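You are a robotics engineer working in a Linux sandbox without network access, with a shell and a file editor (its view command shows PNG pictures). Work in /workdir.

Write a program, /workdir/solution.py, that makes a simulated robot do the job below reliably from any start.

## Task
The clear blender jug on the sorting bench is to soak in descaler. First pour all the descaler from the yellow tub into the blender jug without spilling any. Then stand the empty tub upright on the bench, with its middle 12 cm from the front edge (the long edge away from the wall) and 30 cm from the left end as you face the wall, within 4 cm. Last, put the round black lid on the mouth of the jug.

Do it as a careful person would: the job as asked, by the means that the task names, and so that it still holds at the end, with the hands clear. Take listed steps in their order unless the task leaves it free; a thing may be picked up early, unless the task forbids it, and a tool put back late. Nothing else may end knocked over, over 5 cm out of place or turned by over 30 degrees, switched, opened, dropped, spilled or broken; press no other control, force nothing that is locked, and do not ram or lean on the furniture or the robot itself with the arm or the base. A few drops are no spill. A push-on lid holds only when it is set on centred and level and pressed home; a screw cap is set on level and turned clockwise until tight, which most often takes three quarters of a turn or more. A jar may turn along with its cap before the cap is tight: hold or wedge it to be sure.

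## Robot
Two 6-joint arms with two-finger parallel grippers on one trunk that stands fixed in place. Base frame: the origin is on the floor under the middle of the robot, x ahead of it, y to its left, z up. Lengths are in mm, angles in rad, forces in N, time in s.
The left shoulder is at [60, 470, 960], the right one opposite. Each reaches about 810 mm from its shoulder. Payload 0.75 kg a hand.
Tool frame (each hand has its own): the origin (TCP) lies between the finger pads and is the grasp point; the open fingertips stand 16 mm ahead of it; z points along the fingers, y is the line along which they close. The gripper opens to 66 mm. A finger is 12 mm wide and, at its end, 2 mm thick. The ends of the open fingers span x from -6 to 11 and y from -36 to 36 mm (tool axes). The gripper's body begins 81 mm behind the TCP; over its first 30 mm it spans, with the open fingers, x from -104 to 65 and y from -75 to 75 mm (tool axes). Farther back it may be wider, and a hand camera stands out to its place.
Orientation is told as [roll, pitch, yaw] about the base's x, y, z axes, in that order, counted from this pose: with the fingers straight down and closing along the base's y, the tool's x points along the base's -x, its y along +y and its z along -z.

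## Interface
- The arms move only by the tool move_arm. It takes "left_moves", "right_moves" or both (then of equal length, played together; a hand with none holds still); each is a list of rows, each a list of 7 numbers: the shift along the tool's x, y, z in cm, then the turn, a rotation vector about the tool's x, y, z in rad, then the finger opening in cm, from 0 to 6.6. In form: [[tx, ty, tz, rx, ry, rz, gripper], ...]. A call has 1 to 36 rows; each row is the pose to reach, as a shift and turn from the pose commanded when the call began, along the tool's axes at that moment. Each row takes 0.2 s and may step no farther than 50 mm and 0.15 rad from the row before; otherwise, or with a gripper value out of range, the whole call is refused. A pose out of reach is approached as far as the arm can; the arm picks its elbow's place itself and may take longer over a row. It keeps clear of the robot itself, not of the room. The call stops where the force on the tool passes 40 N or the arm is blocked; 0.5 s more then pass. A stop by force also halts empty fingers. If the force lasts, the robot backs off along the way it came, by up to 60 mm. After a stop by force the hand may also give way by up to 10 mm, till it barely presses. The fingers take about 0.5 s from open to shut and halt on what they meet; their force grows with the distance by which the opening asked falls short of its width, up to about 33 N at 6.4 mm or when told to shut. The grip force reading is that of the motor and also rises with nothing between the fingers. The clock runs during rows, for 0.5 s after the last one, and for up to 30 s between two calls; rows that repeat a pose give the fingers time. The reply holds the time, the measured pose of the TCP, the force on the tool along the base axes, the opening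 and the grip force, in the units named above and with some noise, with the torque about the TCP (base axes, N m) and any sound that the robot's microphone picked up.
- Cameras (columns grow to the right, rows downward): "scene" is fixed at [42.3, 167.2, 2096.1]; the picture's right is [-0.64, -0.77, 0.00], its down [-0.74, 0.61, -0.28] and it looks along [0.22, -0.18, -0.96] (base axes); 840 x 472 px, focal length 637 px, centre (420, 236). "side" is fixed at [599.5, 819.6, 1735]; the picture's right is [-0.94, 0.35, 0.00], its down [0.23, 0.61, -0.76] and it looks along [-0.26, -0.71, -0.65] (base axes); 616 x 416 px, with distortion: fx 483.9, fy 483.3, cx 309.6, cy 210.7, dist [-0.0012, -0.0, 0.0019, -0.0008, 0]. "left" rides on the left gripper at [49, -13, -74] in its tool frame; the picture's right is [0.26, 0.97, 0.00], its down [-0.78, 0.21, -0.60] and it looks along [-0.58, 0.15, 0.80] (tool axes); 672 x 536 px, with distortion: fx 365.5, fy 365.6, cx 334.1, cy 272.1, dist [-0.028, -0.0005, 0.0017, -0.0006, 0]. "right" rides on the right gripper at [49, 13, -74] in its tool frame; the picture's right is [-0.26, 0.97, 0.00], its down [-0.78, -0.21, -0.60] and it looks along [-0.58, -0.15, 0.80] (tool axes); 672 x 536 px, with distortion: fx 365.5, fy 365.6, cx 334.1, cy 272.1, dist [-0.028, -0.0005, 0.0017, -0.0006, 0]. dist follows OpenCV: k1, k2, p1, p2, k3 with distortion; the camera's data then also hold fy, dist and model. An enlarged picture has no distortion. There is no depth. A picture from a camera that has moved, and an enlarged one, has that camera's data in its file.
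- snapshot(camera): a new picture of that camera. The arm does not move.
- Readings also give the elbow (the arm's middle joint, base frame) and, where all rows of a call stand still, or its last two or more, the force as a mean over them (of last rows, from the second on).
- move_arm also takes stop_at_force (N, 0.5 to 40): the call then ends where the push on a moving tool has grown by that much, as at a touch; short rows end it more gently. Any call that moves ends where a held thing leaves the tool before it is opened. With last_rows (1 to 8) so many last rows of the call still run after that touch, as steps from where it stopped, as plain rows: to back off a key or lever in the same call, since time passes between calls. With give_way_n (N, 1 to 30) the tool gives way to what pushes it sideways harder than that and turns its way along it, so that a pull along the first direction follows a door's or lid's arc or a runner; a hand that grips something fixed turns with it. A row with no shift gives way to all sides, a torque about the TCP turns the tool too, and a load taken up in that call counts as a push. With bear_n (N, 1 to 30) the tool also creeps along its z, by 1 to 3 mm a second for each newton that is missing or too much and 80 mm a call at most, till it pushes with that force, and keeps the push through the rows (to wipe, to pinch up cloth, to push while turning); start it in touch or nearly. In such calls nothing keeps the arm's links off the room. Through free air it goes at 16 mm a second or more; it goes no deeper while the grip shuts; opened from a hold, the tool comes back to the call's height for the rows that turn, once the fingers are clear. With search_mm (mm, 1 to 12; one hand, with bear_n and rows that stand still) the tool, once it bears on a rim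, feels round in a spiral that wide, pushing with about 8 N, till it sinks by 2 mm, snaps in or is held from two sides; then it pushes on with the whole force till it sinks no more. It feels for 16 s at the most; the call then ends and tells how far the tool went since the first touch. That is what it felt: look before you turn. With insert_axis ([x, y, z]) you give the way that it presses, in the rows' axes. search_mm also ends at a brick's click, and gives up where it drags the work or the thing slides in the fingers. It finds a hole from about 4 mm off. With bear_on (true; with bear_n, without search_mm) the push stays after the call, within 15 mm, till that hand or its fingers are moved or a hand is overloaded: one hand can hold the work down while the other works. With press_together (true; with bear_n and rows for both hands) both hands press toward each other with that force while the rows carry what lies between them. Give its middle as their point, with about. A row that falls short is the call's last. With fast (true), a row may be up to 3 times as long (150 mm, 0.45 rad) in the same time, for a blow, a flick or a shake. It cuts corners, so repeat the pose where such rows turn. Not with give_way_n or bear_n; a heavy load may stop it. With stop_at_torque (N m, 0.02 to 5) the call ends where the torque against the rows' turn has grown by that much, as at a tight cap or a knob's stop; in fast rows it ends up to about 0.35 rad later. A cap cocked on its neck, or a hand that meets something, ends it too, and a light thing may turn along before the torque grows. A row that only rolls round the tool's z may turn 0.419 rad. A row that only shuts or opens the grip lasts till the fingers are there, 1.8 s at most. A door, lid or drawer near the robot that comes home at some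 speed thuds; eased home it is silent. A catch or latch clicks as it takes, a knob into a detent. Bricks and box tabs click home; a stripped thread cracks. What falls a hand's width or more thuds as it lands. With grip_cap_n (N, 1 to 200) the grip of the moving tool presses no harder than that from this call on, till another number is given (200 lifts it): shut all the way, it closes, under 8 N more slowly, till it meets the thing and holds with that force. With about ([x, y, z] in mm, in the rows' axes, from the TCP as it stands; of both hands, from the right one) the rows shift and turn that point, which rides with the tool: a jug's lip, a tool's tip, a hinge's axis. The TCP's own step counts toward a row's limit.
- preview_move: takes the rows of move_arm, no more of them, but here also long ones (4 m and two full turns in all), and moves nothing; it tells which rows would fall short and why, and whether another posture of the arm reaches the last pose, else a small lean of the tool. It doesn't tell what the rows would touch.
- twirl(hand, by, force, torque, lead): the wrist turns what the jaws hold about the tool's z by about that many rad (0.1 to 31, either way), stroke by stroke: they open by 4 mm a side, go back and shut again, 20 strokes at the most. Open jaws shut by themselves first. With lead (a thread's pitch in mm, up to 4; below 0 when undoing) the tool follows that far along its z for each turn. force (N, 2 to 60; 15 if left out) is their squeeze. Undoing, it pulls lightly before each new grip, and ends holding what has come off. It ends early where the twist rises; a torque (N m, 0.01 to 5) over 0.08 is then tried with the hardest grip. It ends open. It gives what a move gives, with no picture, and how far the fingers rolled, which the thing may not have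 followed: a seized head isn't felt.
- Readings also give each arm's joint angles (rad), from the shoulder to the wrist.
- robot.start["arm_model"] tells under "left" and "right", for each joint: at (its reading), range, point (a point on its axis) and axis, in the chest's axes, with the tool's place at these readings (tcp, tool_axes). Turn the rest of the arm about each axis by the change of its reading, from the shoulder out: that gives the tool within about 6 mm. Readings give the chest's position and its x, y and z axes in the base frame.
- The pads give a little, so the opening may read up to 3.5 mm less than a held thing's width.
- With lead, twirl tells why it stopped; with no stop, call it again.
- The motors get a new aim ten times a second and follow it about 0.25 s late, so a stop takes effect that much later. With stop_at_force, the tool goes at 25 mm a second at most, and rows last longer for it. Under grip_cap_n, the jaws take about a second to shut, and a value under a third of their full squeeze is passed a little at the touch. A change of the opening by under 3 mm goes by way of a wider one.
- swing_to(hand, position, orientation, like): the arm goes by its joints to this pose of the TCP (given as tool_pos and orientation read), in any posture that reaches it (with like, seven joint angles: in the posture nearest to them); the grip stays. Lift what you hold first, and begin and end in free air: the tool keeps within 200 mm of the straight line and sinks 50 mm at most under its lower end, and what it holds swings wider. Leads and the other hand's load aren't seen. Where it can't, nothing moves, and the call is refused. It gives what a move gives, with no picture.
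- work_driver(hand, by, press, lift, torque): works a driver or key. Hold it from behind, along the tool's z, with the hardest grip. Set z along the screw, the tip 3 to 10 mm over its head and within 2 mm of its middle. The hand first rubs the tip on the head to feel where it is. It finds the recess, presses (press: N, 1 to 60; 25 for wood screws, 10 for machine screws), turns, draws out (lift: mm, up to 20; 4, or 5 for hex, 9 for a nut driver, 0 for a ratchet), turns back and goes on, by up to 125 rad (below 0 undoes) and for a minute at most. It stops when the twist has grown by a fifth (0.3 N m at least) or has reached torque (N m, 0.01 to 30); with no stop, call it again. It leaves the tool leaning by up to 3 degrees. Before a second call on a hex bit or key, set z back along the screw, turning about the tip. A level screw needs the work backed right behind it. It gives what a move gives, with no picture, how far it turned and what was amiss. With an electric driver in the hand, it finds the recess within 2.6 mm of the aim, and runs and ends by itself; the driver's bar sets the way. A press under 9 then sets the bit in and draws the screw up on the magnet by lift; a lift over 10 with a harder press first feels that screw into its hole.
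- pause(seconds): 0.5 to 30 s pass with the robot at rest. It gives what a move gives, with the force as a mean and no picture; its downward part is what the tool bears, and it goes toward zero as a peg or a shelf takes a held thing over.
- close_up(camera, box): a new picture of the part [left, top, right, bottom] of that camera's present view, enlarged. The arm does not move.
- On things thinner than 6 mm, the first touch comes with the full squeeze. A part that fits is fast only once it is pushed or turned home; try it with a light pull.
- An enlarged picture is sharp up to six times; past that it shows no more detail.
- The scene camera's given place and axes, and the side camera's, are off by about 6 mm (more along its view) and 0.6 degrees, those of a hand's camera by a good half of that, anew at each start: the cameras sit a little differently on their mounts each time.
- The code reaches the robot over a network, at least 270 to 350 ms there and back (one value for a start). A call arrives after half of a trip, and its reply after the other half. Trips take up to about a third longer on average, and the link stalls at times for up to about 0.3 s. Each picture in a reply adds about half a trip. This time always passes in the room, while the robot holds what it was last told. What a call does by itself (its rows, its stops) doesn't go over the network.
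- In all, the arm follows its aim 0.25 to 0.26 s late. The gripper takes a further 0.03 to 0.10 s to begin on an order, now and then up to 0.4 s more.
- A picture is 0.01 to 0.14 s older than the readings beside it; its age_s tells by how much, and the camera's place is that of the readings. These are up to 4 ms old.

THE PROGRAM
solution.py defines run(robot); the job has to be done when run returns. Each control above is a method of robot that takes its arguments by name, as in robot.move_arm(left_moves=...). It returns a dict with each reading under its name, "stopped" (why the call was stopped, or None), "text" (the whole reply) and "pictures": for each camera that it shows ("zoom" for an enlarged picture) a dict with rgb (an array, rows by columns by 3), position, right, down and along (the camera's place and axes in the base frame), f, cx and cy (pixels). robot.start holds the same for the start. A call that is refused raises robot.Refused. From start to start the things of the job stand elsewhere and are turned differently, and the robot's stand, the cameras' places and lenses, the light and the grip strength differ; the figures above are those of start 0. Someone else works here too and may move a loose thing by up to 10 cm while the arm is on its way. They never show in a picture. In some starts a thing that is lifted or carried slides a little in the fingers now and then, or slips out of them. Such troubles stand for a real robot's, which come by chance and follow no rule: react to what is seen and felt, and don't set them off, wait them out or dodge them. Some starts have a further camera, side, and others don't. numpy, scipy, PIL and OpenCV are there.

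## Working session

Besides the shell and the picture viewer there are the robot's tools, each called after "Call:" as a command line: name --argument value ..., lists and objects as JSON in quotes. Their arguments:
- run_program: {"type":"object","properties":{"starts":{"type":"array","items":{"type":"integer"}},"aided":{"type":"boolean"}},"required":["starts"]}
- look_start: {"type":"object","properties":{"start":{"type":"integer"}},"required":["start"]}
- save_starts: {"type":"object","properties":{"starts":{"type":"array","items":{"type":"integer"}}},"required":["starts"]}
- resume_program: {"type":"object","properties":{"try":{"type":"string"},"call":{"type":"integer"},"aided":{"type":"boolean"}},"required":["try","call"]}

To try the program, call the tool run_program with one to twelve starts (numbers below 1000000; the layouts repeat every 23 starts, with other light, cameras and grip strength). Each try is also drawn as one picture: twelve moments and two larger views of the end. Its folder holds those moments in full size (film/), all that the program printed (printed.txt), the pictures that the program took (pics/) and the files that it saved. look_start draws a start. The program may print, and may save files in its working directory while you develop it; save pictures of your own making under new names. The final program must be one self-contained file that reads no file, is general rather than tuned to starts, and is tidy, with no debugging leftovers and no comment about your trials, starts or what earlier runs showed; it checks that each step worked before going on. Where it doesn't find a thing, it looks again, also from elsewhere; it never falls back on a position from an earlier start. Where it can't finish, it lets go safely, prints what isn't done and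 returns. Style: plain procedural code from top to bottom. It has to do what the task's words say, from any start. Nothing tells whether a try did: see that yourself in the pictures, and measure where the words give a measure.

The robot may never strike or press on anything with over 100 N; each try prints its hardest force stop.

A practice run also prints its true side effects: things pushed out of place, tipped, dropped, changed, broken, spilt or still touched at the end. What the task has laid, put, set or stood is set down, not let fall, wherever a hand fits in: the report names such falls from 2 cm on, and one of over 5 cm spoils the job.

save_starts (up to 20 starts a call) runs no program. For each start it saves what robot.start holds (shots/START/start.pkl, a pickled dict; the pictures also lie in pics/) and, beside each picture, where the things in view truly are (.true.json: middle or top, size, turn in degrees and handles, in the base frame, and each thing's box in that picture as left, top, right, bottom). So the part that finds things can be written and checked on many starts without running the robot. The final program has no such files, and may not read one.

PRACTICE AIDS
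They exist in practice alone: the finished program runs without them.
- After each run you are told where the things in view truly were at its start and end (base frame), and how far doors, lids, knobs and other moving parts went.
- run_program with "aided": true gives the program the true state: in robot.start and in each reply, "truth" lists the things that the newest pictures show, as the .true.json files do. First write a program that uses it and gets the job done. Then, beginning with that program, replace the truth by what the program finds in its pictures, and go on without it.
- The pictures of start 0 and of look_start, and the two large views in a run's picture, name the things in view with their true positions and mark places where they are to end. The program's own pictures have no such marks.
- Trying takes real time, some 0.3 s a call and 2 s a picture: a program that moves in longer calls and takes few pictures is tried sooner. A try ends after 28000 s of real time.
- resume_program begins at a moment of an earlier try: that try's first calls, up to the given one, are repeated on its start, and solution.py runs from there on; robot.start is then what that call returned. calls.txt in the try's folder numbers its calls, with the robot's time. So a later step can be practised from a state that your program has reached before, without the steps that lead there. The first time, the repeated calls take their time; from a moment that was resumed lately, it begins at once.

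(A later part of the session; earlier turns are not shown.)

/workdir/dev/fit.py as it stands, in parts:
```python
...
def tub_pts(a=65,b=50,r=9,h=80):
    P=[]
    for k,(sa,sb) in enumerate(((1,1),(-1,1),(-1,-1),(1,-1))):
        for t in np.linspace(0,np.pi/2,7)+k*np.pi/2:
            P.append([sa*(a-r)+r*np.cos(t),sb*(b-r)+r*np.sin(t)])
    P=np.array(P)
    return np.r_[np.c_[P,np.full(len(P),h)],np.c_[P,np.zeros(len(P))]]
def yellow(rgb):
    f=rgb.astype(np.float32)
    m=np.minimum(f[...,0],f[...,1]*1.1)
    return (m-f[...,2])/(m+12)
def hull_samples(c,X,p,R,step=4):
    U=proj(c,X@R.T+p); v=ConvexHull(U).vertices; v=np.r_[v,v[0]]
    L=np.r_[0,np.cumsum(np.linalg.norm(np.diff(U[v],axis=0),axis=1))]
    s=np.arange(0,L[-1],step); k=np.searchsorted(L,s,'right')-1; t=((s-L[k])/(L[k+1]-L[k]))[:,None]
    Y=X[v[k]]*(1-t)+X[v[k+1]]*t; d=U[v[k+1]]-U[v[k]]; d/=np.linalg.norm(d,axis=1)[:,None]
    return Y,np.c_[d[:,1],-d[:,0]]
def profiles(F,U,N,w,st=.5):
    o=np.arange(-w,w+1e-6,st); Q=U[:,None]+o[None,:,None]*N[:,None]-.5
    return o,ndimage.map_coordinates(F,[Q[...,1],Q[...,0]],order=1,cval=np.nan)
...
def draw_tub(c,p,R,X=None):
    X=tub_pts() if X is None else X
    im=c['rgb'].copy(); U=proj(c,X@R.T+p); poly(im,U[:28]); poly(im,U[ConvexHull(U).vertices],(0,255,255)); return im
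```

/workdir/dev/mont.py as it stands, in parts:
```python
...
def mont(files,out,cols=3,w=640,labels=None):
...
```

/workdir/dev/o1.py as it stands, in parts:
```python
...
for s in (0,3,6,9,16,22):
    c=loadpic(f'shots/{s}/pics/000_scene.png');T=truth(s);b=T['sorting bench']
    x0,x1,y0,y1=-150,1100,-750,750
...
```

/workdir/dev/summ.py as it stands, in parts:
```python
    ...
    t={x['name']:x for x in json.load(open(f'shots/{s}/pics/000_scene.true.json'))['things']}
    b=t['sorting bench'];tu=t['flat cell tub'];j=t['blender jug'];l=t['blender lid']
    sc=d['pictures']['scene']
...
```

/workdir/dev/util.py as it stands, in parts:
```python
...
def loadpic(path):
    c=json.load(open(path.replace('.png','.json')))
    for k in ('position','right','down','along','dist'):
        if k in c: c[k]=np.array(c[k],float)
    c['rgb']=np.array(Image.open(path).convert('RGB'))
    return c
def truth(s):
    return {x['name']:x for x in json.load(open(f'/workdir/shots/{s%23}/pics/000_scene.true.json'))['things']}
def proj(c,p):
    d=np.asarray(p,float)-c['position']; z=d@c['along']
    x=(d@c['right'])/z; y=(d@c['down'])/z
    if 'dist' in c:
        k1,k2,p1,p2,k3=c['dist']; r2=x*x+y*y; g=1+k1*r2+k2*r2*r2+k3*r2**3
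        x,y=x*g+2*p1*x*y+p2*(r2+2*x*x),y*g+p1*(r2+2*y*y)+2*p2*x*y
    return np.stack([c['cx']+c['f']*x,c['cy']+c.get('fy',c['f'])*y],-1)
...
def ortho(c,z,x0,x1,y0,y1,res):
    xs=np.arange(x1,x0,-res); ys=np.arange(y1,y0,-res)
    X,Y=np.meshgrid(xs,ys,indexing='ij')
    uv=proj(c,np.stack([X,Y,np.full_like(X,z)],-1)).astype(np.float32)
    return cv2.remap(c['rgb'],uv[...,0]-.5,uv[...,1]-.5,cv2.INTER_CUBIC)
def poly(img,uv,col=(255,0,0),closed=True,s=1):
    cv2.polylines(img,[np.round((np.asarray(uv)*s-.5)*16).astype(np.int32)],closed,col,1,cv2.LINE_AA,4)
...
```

View /workdir/out/m1.png

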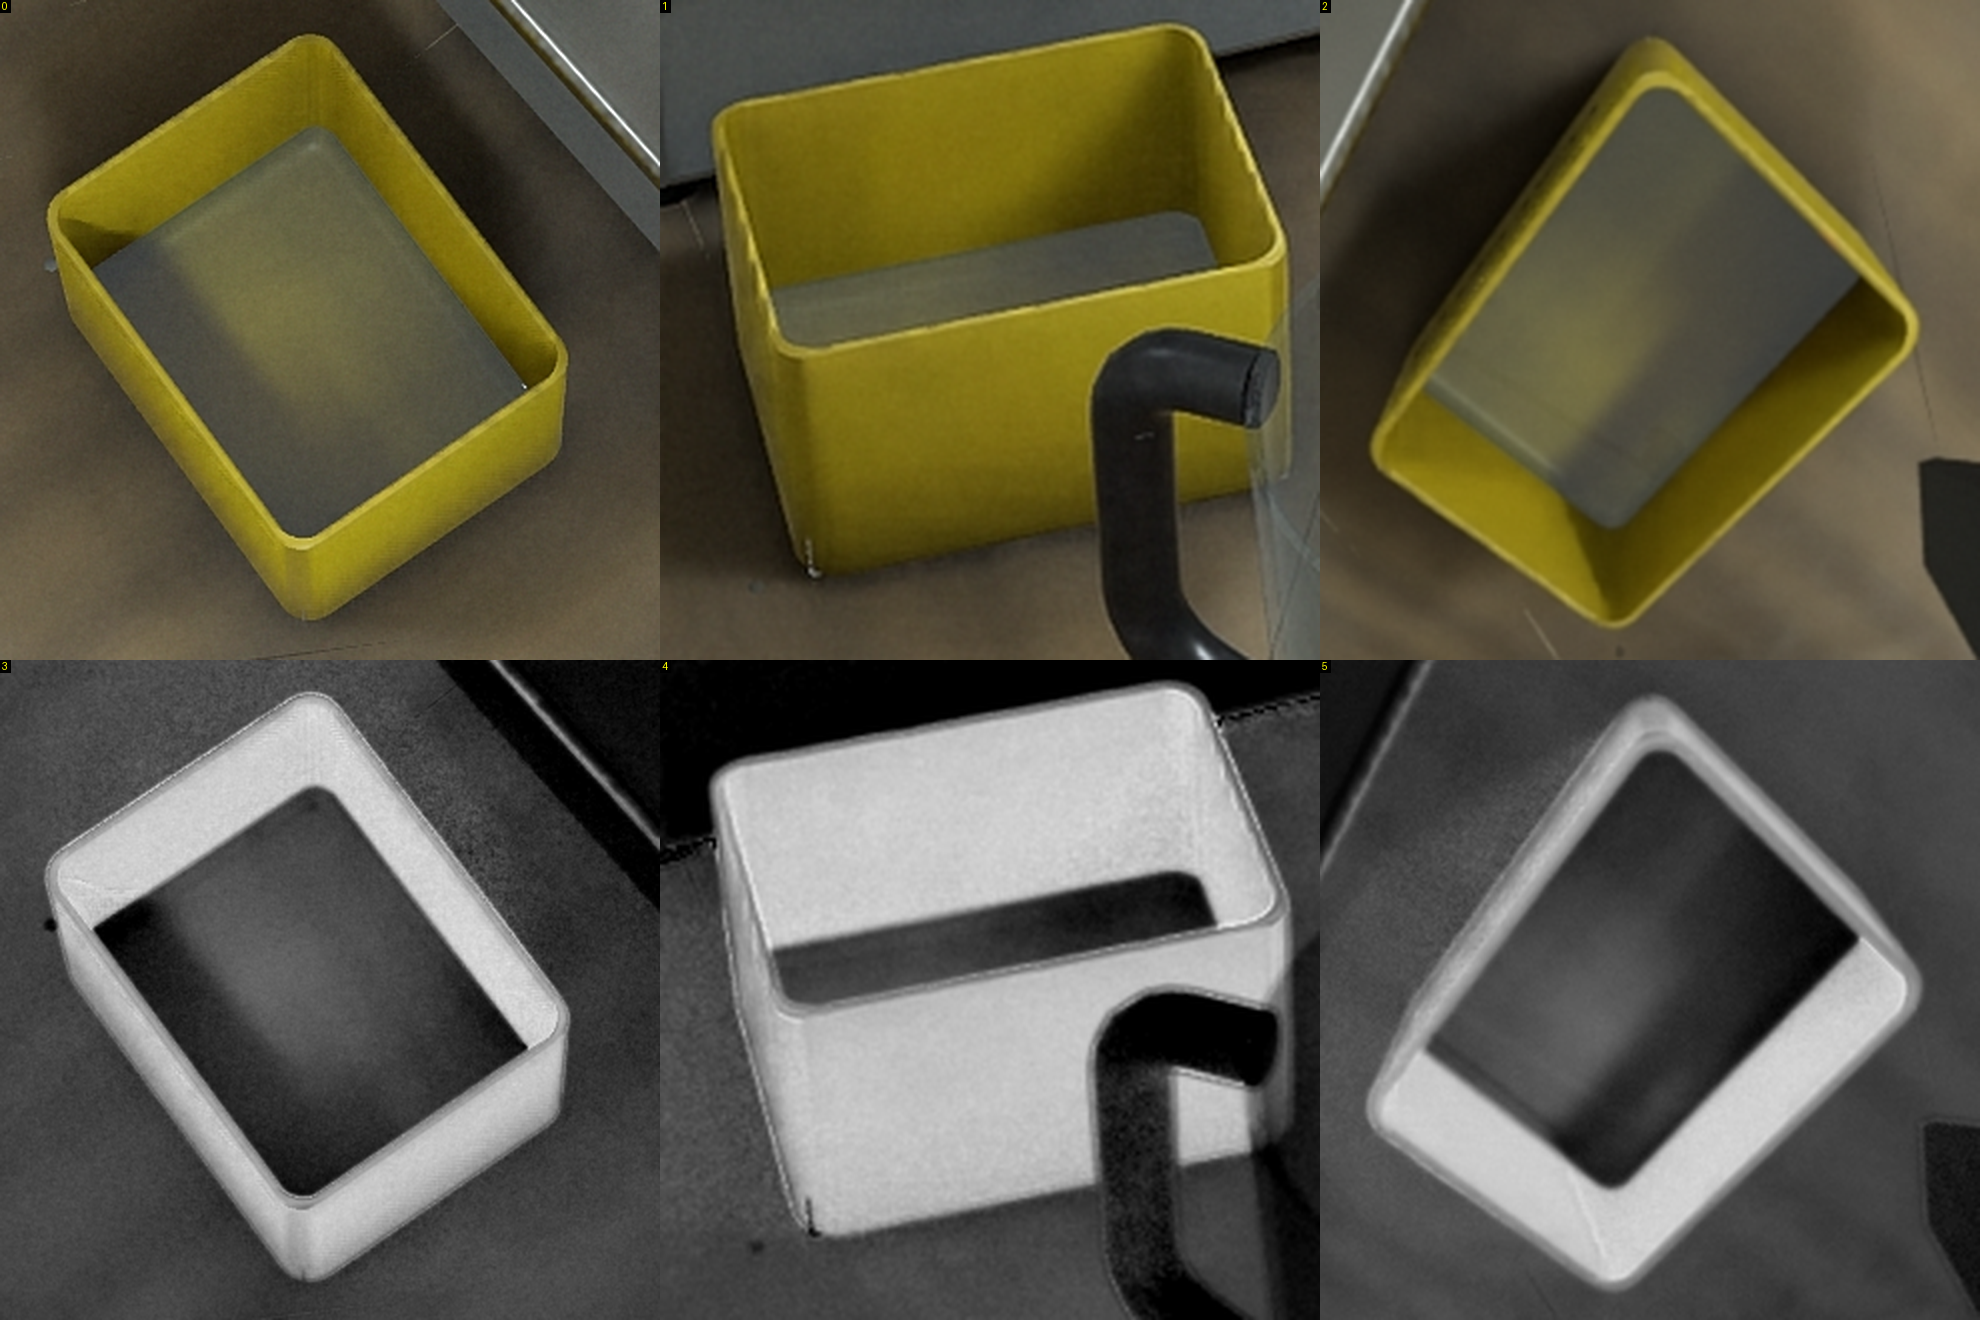

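```bash
cd /workdir; cat >> dev/fit.py <<'E'

def ring_samples(c,X,p,R,step=4):
    """closed CCW (seen from object's +z) outline; normals point outward in the picture"""
    U=proj(c,X@R.T+p); v=np.r_[np.arange(len(X)),0]
    L=np.r_[0,np.cumsum(np.linalg.norm(np.diff(U[v],axis=0),axis=1))]
    s=np.arange(0,L[-1],step); k=np.searchsorted(L,s,'right')-1; t=((s-L[k])/(L[k+1]-L[k]))[:,None]
    Y=X[v[k]]*(1-t)+X[v[k+1]]*t; d=U[v[k+1]]-U[v[k]]; d/=np.linalg.norm(d,axis=1)[:,None]
    N=np.c_[d[:,1],-d[:,0]]
    area=np.sum(U[:,0]*np.roll(U[:,1],-1)-U[:,1]*np.roll(U[:,0],-1))
    D=X[v[k+1]]-X[v[k]]; out=np.c_[D[:,1],-D[:,0],0*t]; out/=np.linalg.norm(out,axis=1)[:,None]
    return Y,N*np.sign(area),out
def peak(o,G):
    k=np.clip(G.argmax(1),1,G.shape[1]-2); i=np.arange(len(k)); a,b,cc=G[i,k-1],G[i,k],G[i,k+1]
    return o[k]+(o[1]-o[0])*np.clip(.5*(a-cc)/(a-2*b+cc-1e-9),-1,1),G.max(1)
def yedge(F,Lin,U,N,w):
    o,V=profiles(F,U,N,w+3); _,Lv=profiles(Lin,U,N,w+3)
    gate=(V[:,:-12]>.48)&(V[:,12:]<.45)&(V[:,:-12]-V[:,12:]>.15)
    G=np.nan_to_num((Lv[:,4:-8]-Lv[:,8:-4])/(Lv[:,:-12]+5))*gate
    e,g=peak(o[6:-6],G); return U+e[:,None]*N,g>.1
def fit_tub(c,p,R,X=None,ws=(40,20,10,5,3,3),wall=3.):
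    X=tub_pts() if X is None else X
    f=cv2.GaussianBlur(c['rgb'].astype(np.float32),(0,0),.7)
    F=yellow(f); Lin=np.minimum(f[...,0],f[...,1]*1.1)-f[...,2]
    inner=tub_pts(65-wall,50-wall,9-wall)[:28]
    for w in ws:
        Y,N=hull_samples(c,X,p,R)
        Y2,N2,out=ring_samples(c,inner,p,R)
        near=np.sum((R.T@(c['position']-p)-Y2)*out,1)>0
        Y=np.r_[Y,Y2[near]];N=np.r_[N,-N2[near]]
        U=proj(c,Y@R.T+p); E,ok=yedge(F,Lin,U,N,w)
        for it in range(5):
            res=lambda d:np.sum((proj(c,Y@(Rot.from_rotvec(d[3:]).as_matrix()@R).T+p+d[:3])-E)*N,1)[ok]
            r0=res(np.zeros(6)); J=np.stack([(res(np.eye(6)[j]*1e-4)-r0)/1e-4 for j in range(6)],1)
            W=1/(1+(r0/max(1,w/3))**2)**2
            d=-np.linalg.solve(J.T@(W[:,None]*J)+np.diag([1e-3]*3+[w*w*100]*3),J.T@(W*r0))
            p=p+d[:3];R=Rot.from_rotvec(d[3:]).as_matrix()@R
    return p,R,np.median(np.abs(r0)),(np.abs(r0)<1).sum()/len(U)
E
cat > dev/o2.py <<'E'
import sys; sys.path.insert(0,'dev')
from util import *; from mont import mont; from fit import *; from kin import *
ims=[];np.set_printoptions(precision=1,suppress=True)
p0=np.array([383.,-68,860]);R0=rz(np.radians(-4.))
for n in ('003_start0/pics/001_zoom','003_start0/pics/004_zoom','004_start0/pics/005_right','004_start0/pics/007_right','004_start0/pics/012_right','004_start0/pics/019_left'):
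    c=loadpic('runs/'+n+'.png')
    for r,wl in ((8,3),(9,3),(10,3),(9,2),(9,2.5),(9,3.5)):
        p,R,e,fr=fit_tub(c,p0,R0,tub_pts(r=r),ws=(60,40,20,10,5,3,3),wall=wl); print('   ',r,wl,round(e,2),round(fr,2),p-p0,np.degrees(Rot.from_matrix(R0@R.T).as_rotvec()))
    p,R,e,fr=fit_tub(c,p0,R0,ws=(60,40,20,10,5,3,3))
    D=R0@R.T
    print(n,p-p0,'rot err (true-read)',np.degrees(Rot.from_matrix(D).as_rotvec()),e,fr,'cam true-read',D@(c['position']-p)+p0-c['position'])
    im=draw_tub(c,p,R)
    poly(im,proj(c,tub_pts(62,47,6,20)[:28]@R.T+p),(255,0,255))
    ims.append(im)
mont(ims,'out/m1.png',3,660)
E
python3 dev/o2.py
```

```text
    8 3 0.15 0.93 [23.7 -5.2 -0.7] [0.5 1.6 0.1]
    9 3 0.12 0.94 [23.5 -5.   0. ] [0.5 1.6 0.1]
    10 3 0.13 0.94 [23.2 -4.9  1.1] [0.5 1.6 0. ]
    9 2 0.11 0.95 [24.7 -5.7 -5.4] [-0.2  0.9  0.1]
    9 2.5 0.08 0.95 [24.1 -5.4 -2.6] [0.1 1.2 0.1]
    9 3.5 0.2 0.94 [23.  -4.7  2.4] [0.8 1.9 0.2]
003_start0/pics/001_zoom [23.5 -5.   0. ] rot err (true-read) [0.5 1.6 0.1] 0.11754613029998474 0.9421768707482994 cam true-read [10.1 -6.3 11.5]
    8 3 0.26 0.64 [  1.4 -20.5 -21.8] [ 1.4  1.9 -2.2]
    9 3 0.27 0.64 [  1.5 -20.6 -21.8] [ 1.5  2.1 -2.3]
    10 3 0.31 0.63 [  1.7 -19.8 -21.2] [ 1.4  2.1 -2.3]
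    9 2 0.27 0.64 [  1.8 -18.5 -20.3] [ 0.8  1.9 -2.1]
    9 2.5 0.26 0.65 [  1.6 -19.6 -21.1] [ 1.1  2.  -2.2]
    9 3.5 0.24 0.64 [  1.4 -21.4 -22.5] [ 1.8  2.2 -2.4]
003_start0/pics/004_zoom [  1.5 -20.6 -21.8] rot err (true-read) [ 1.5  2.1 -2.3] 0.2729865762971619 0.6432160804020101 cam true-read [ 67.6 -12.5  35.4]
    8 3 0.14 0.92 [-16.5   6.3   4.1] [-1.7 -3.  -3.9]
    9 3 0.12 0.93 [-16.5   6.3   4.2] [-1.7 -3.  -3.9]
    10 3 0.12 0.94 [-16.5   6.3   4.4] [-1.7 -2.9 -3.9]
    9 2 0.12 0.92 [-16.5   6.3   2.9] [-1.1 -3.7 -3.9]
    9 2.5 0.1 0.93 [-16.5   6.3   3.6] [-1.4 -3.3 -3.9]
    9 3.5 0.16 0.93 [-16.5   6.3   4.9] [-2.1 -2.6 -3.8]
004_start0/pics/005_right [-16.5   6.3   4.2] rot err (true-read) [-1.7 -3.  -3.9] 0.12054525356952105 0.9272727272727272 cam true-read [-7.1  9.6 -5.9]
    8 3 0.09 0.71 [-12.6   4.5   4.6] [-2.7 -3.7 -1.3]
    9 3 0.09 0.72 [-12.6   4.5   4.6] [-2.7 -3.7 -1.3]
    10 3 0.09 0.73 [-12.6   4.5   4.6] [-2.7 -3.7 -1.3]
    9 2 0.14 0.71 [-12.6   4.5   4.3] [-2.1 -4.4 -1.4]
    9 2.5 0.12 0.74 [-12.6   4.4   4.4] [-2.4 -4.  -1.3]
    9 3.5 0.13 0.73 [-12.6   4.5   4.8] [-3.  -3.3 -1.3]
004_start0/pics/007_right [-12.6   4.5   4.6] rot err (true-read) [-2.7 -3.7 -1.3] 0.0883580301118674 0.7249283667621776 cam true-read [-3.4  7.7 -5.6]
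    8 3 0.11 0.92 [-17.2   7.5   4.8] [-2.  -2.8 -3.8]
    9 3 0.11 0.93 [-17.2   7.5   4.9] [-2.  -2.8 -3.8]
    10 3 0.1 0.93 [-17.2   7.4   5.1] [-2.  -2.8 -3.8]
    9 2 0.09 0.93 [-17.2   7.5   3.6] [-1.3 -3.5 -3.8]
    9 2.5 0.09 0.93 [-17.2   7.5   4.2] [-1.7 -3.1 -3.8]
    9 3.5 0.14 0.94 [-17.2   7.5   5.5] [-2.3 -2.4 -3.7]
004_start0/pics/012_right [-17.2   7.5   4.9] rot err (true-read) [-2.  -2.8 -3.8] 0.10769736640093075 0.9299065420560748 cam true-read [-6.1 10.2 -5.7]
    8 3 0.2 0.7 [15.9  4.6 -9.5] [-0.1 -0.1 -2.3]
    9 3 0.21 0.7 [15.7  5.5 -8.7] [-0.3 -0.1 -2.3]
    10 3 0.23 0.7 [15.5  6.1 -8.3] [-0.3 -0.1 -2.3]
    9 2 0.17 0.71 [15.7  5.4 -9.1] [-0.8 -0.4 -2. ]
    9 2.5 0.2 0.7 [15.7  5.4 -9. ] [-0.5 -0.3 -2.1]
    9 3.5 0.21 0.7 [15.7  5.5 -8.6] [ 0.1  0.1 -2.4]
004_start0/pics/019_left [15.7  5.5 -8.7] rot err (true-read) [-0.3 -0.1 -2.3] 0.20859258863624597 0.696969696969697 cam true-read [-3.3  2.   7. ]
```

View /workdir/out/m1.png

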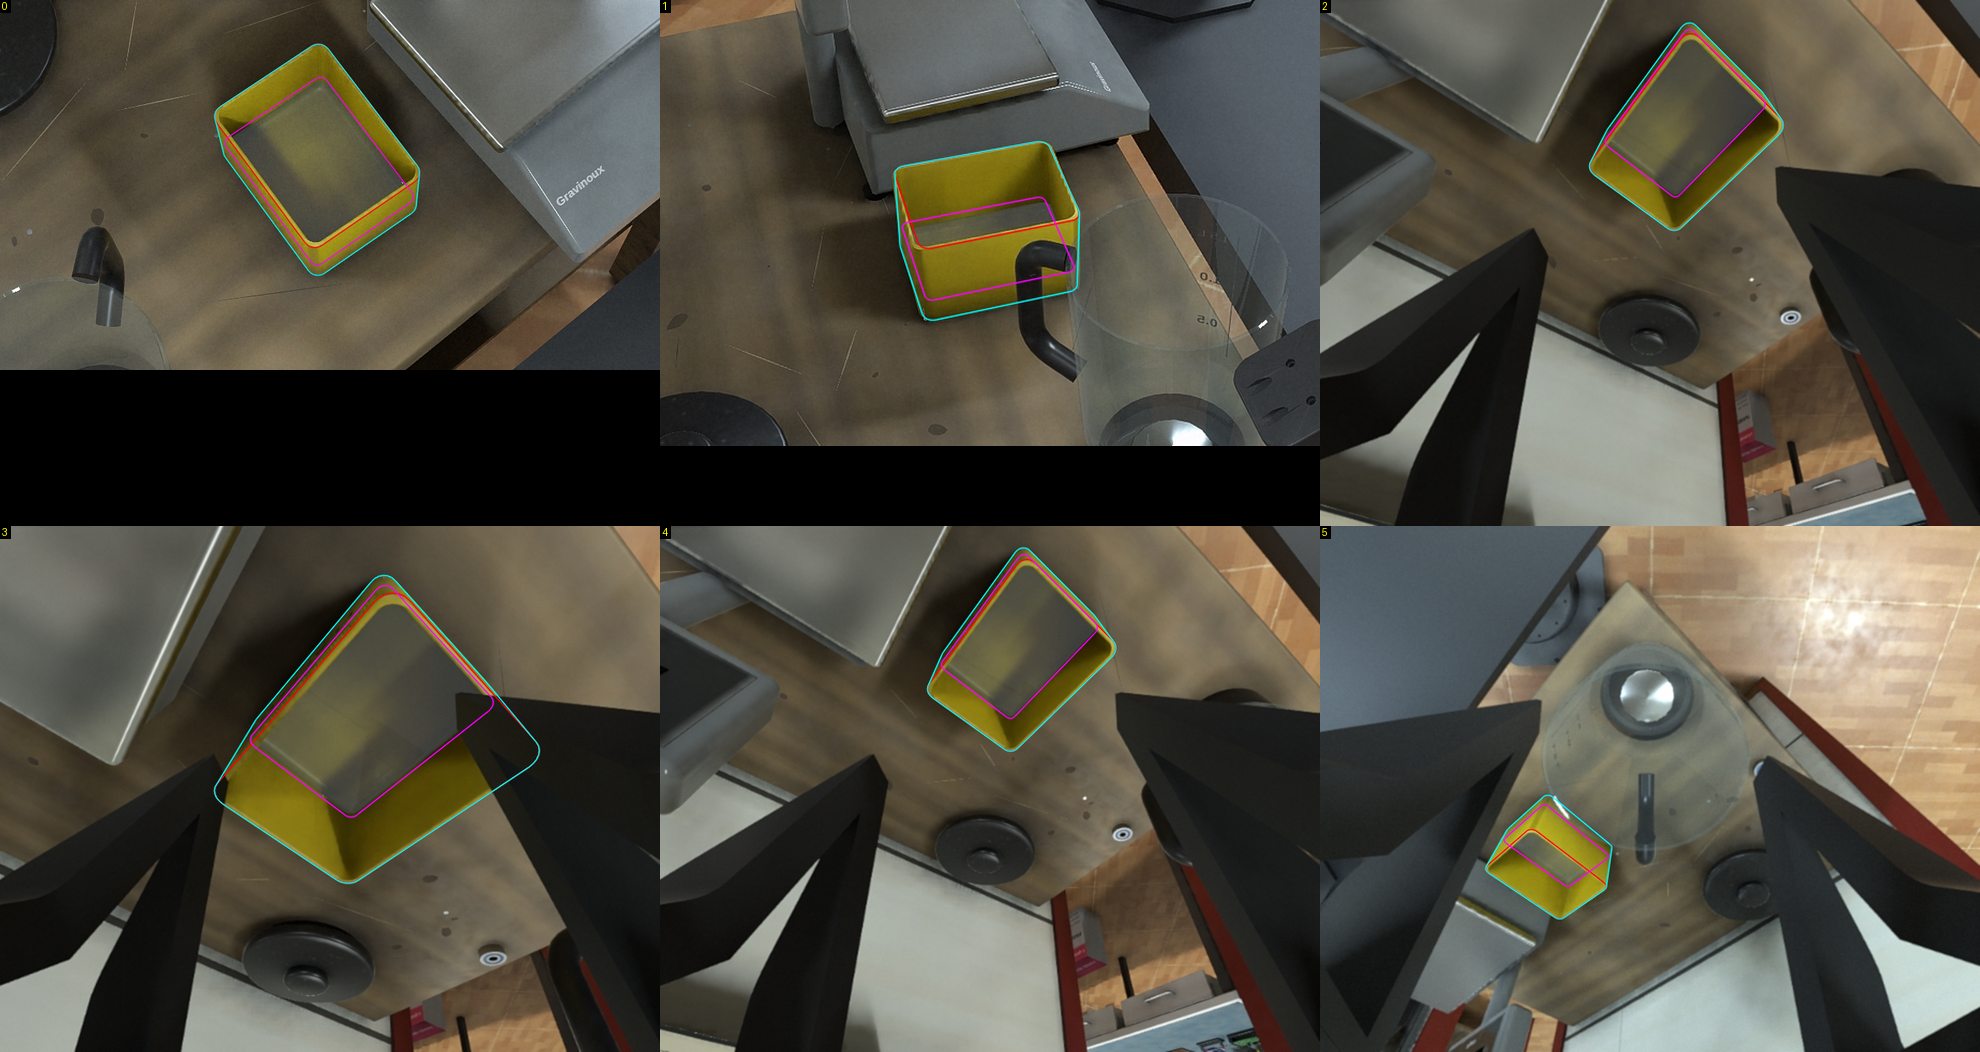

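```bash
cd /workdir; cat > dev/o3.py <<'E'
import sys; sys.path.insert(0,'dev')
from util import *; from mont import mont; from fit import *; from kin import *
ims=[]
for s in range(40):
    c=loadpic(f'shots/{s}/pics/000_scene.png');T=truth(s);b=T['sorting bench']
    x0,x1,y0,y1=0,1200,-800,800
    o=cv2.GaussianBlur(ortho(c,860,x0,x1,y0,y1,4).astype(np.float32),(0,0),1)
    L=np.log(o+4); ch=np.stack([L[...,0]-L[...,1],L[...,1]-L[...,2]],-1)
    X,Y=np.meshgrid(np.arange(x1,x0,-4),np.arange(y1,y0,-4),indexing='ij')
    t=T['flat cell tub']['centre']; d=np.hypot(X-t[0],Y-t[1])
    m=(d>90)&(d<170)&(ch[...,1]>.15)&(ch[...,1]<.7)
    ref=np.median(ch[m],0)
    D=np.hypot((ch[...,0]-ref[0])/.06,(ch[...,1]-ref[1])/.14)
    B=np.exp(-D*D/2)
    yy=yellow(c['rgb'].astype(np.float32)); u=proj(c,t).astype(int); w=yy[u[1]-30:u[1]+30,u[0]-30:u[0]+30]
    print(s,ref.round(2),np.median(o[m],0).round(),np.percentile(w,[50,80,95]).round(2),(yy>.5).sum(),(w>.5).sum())
    ims.append(np.repeat((B*255).astype(np.uint8)[...,None],3,2))
mont(ims,'out/m1.png',7,280)
E
python3 dev/o3.py
```

```text
0 [0.1  0.24] [83. 74. 57.] [0.3  0.63 0.78] 2008 990
1 [0.15 0.25] [96. 79. 60.] [0.35 0.66 0.81] 1872 1061
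2 [0.09 0.19] [101.  92.  76.] [0.24 0.35 0.56] 253 251
3 [0.12 0.24] [101.  88.  68.] [0.31 0.48 0.75] 840 629
4 [0.14 0.24] [89. 74. 57.] [0.34 0.64 0.8 ] 1790 1022
5 [0.07 0.23] [95. 82. 63.] [0.27 0.5  0.75] 1460 709
6 [0.11 0.21] [78. 68. 55.] [0.27 0.54 0.79] 1387 812
7 [0.14 0.19] [85. 75. 61.] [0.3  0.71 0.81] 1776 1196
8 [0.11 0.23] [103.  93.  74.] [0.33 0.69 0.82] 1560 1156
9 [0.12 0.19] [93. 82. 68.] [0.24 0.47 0.73] 1400 641
10 [0.1  0.22] [94. 84. 66.] [0.31 0.65 0.8 ] 1918 1104
11 [0.03 0.2 ] [97. 93. 74.] [0.2  0.32 0.54] 272 251
12 [0.11 0.22] [80. 71. 56.] [0.31 0.58 0.76] 1523 924
13 [0.1  0.23] [76. 68. 53.] [0.3  0.53 0.8 ] 1058 763
14 [0.09 0.18] [92. 83. 69.] [0.26 0.47 0.75] 727 620
15 [0.17 0.27] [83. 69. 53.] [0.34 0.48 0.76] 1583 650
16 [0.1  0.21] [76. 69. 56.] [0.24 0.44 0.69] 677 533
17 [0.14 0.24] [93. 80. 63.] [0.3  0.72 0.8 ] 2049 1266
18 [0.09 0.19] [82. 75. 62.] [0.23 0.5  0.78] 811 720
19 [0.07 0.2 ] [93. 84. 68.] [0.24 0.44 0.75] 578 562
20 [0.12 0.22] [86. 76. 60.] [0.31 0.66 0.79] 1908 1050
21 [0.19 0.28] [99. 81. 61.] [0.38 0.67 0.8 ] 2057 1163
22 [0.13 0.22] [96. 83. 66.] [0.32 0.55 0.78] 945 874
23 [0.09 0.2 ] [96. 88. 71.] [0.25 0.44 0.71] 881 596
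24 [0.16 0.28] [88. 76. 57.] [0.38 0.71 0.82] 2072 1205
25 [0.15 0.24] [92. 79. 62.] [0.31 0.51 0.73] 1406 744
26 [0.12 0.26] [96. 77. 56.] [0.28 0.37 0.62] 889 389
27 [0.15 0.28] [91. 74. 53.] [0.35 0.54 0.73] 1014 888
28 [0.11 0.22] [105.  88.  67.] [0.27 0.46 0.72] 1034 608
29 [0.16 0.2 ] [97. 81. 65.] [0.27 0.41 0.75] 730 490
30 [0.04 0.18] [77. 74. 62.] [0.18 0.39 0.67] 500 444
31 [0.03 0.19] [85. 82. 69.] [0.19 0.39 0.64] 536 354
32 [0.1  0.21] [75. 67. 54.] [0.26 0.66 0.8 ] 2040 1052
33 [0.07 0.18] [96. 89. 74.] [0.2  0.35 0.55] 554 275
34 [0.15 0.25] [91. 75. 55.] [0.33 0.48 0.71] 1101 666
35 [0.13 0.22] [99. 86. 67.] [0.31 0.44 0.73] 706 554
36 [0.07 0.17] [94. 88. 72.] [0.21 0.45 0.74] 583 582
37 [0.16 0.22] [86. 72. 57.] [0.34 0.61 0.8 ] 1137 984
38 [0.14 0.22] [90. 76. 59.] [0.29 0.44 0.74] 1207 534
39 [0.09 0.2 ] [78. 71. 58.] [0.24 0.49 0.77] 1090 698
```

View /workdir/out/m1.png

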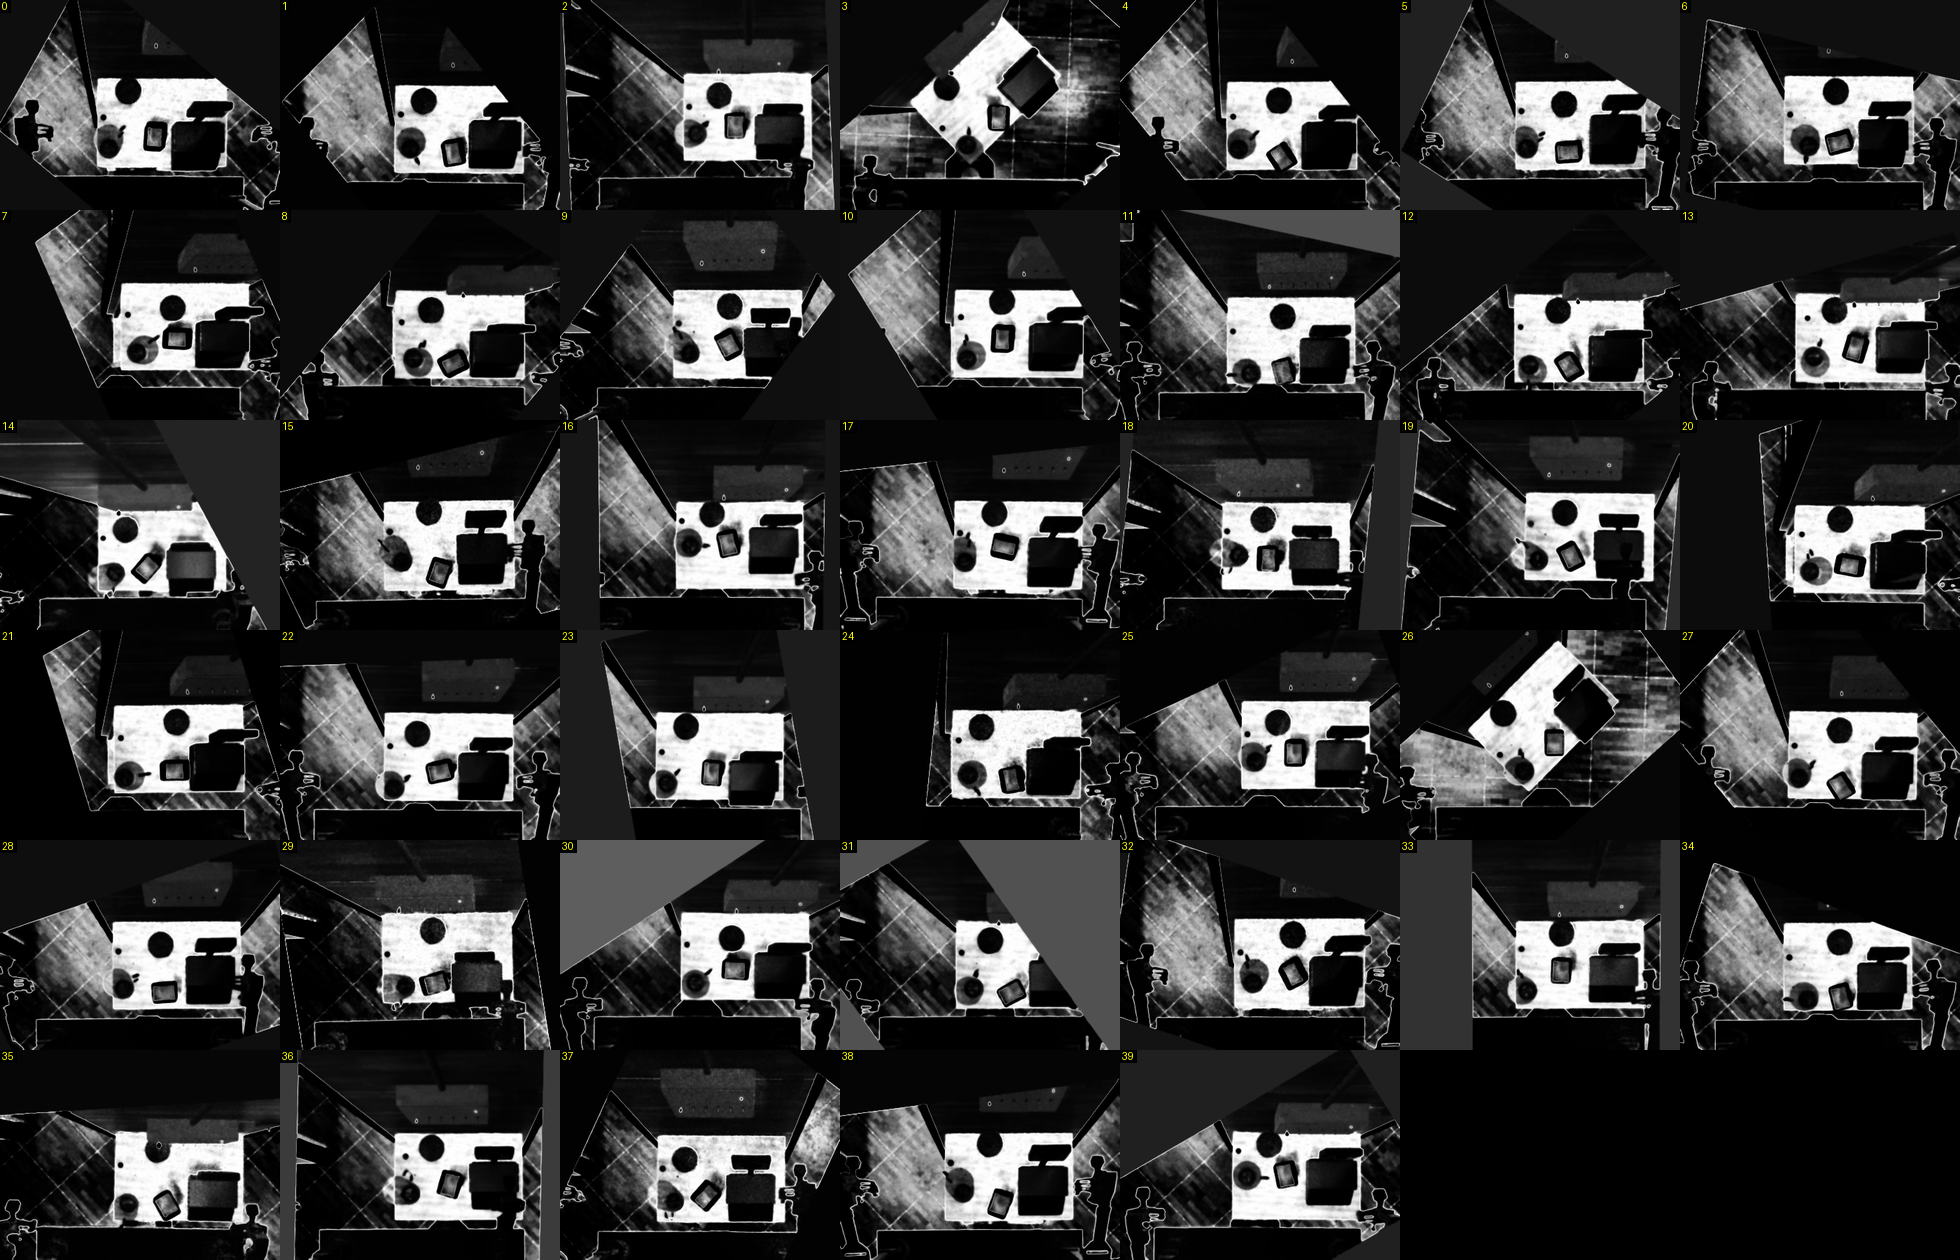

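```bash
cd /workdir; cat > dev/o4.py <<'E'
import sys; sys.path.insert(0,'dev')
from util import *; from mont import mont; from fit import *; from kin import *
def corrected(c,T):
    t=T['flat cell tub']; p0=np.array(t['centre'],float)-[0,0,40];R0=rz(np.radians(float(t['yaw'])))
    p,R,e,fr=fit_tub(c,p0,R0,ws=(14,10,5,3,3))
    a=p+R[:,2]*40-c['position'];b=p0+[0,0,40]-c['position']
    D=Rot.align_vectors([b],[a])[0].as_matrix()
    c=dict(c)
    for k in('right','down','along'): c[k]=D@c[k]
    return c,fr
def box(im,c,lo,hi,o,Rb,col,s):
    P=np.array([[x,y,z] for z in(lo[2],hi[2]) for x,y in((lo[0],lo[1]),(lo[0],hi[1]),(hi[0],hi[1]),(hi[0],lo[1]))])@Rb.T+o
    U=proj(c,P); poly(im,U[:4],col,s=s);poly(im,U[4:],col,s=s)
    for i in range(4): poly(im,U[[i,i+4]],col,s=s)
if __name__=='__main__':
    ims=[]
    for s,cam in ((0,'side'),(1,'side'),(4,'side'),(8,'side'),(17,'scene'),(20,'scene')):
        T=truth(s);c,fr=corrected(loadpic(f'shots/{s}/pics/000_{cam}.png'),T); print(s,fr,c['position'])
        S=2; im=cv2.resize(c['rgb'],None,fx=S,fy=S,interpolation=cv2.INTER_CUBIC)
        b=T['sorting bench'];Rb=rz(np.radians(b['yaw']+90.));ob=np.array(b['top'],float)
        box(im,c,(-250,-370,-30),(250,370,0),ob,Rb,(0,255,0),S)
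        box(im,c,(180,-270,340),(260,70,560),ob,Rb,(255,0,255),S)
        o=np.array(T['scrap scale']['centre'],float);o[2]=860
        box(im,c,(-140,-130,0),(100,130,105),o,Rb,(255,0,0),S)
        box(im,c,(100,-95,165),(140,95,260),o,Rb,(0,255,255),S)
        box(im,c,(-360,-610,-27),(180,610,-27),np.array([0,0,860.]),np.eye(3),(255,255,0),S)
        ims.append(im)
    mont(ims,'out/m1.png',2,1000)
E
python3 dev/o4.py
```

```text
0 0.7941176470588235 [ 599.5  819.6 1735. ]
1 0.7407407407407407 [ 417.8 -666.5 2022.5]
4 0.75 [-153.4 -468.  1929.6]
8 0.5769230769230769 [ 125.1 -720.3 1934.6]
17 1.0 [  19.8  -34.5 2148.3]
20 0.9529411764705882 [ 327.9  340.4 2149. ]
```

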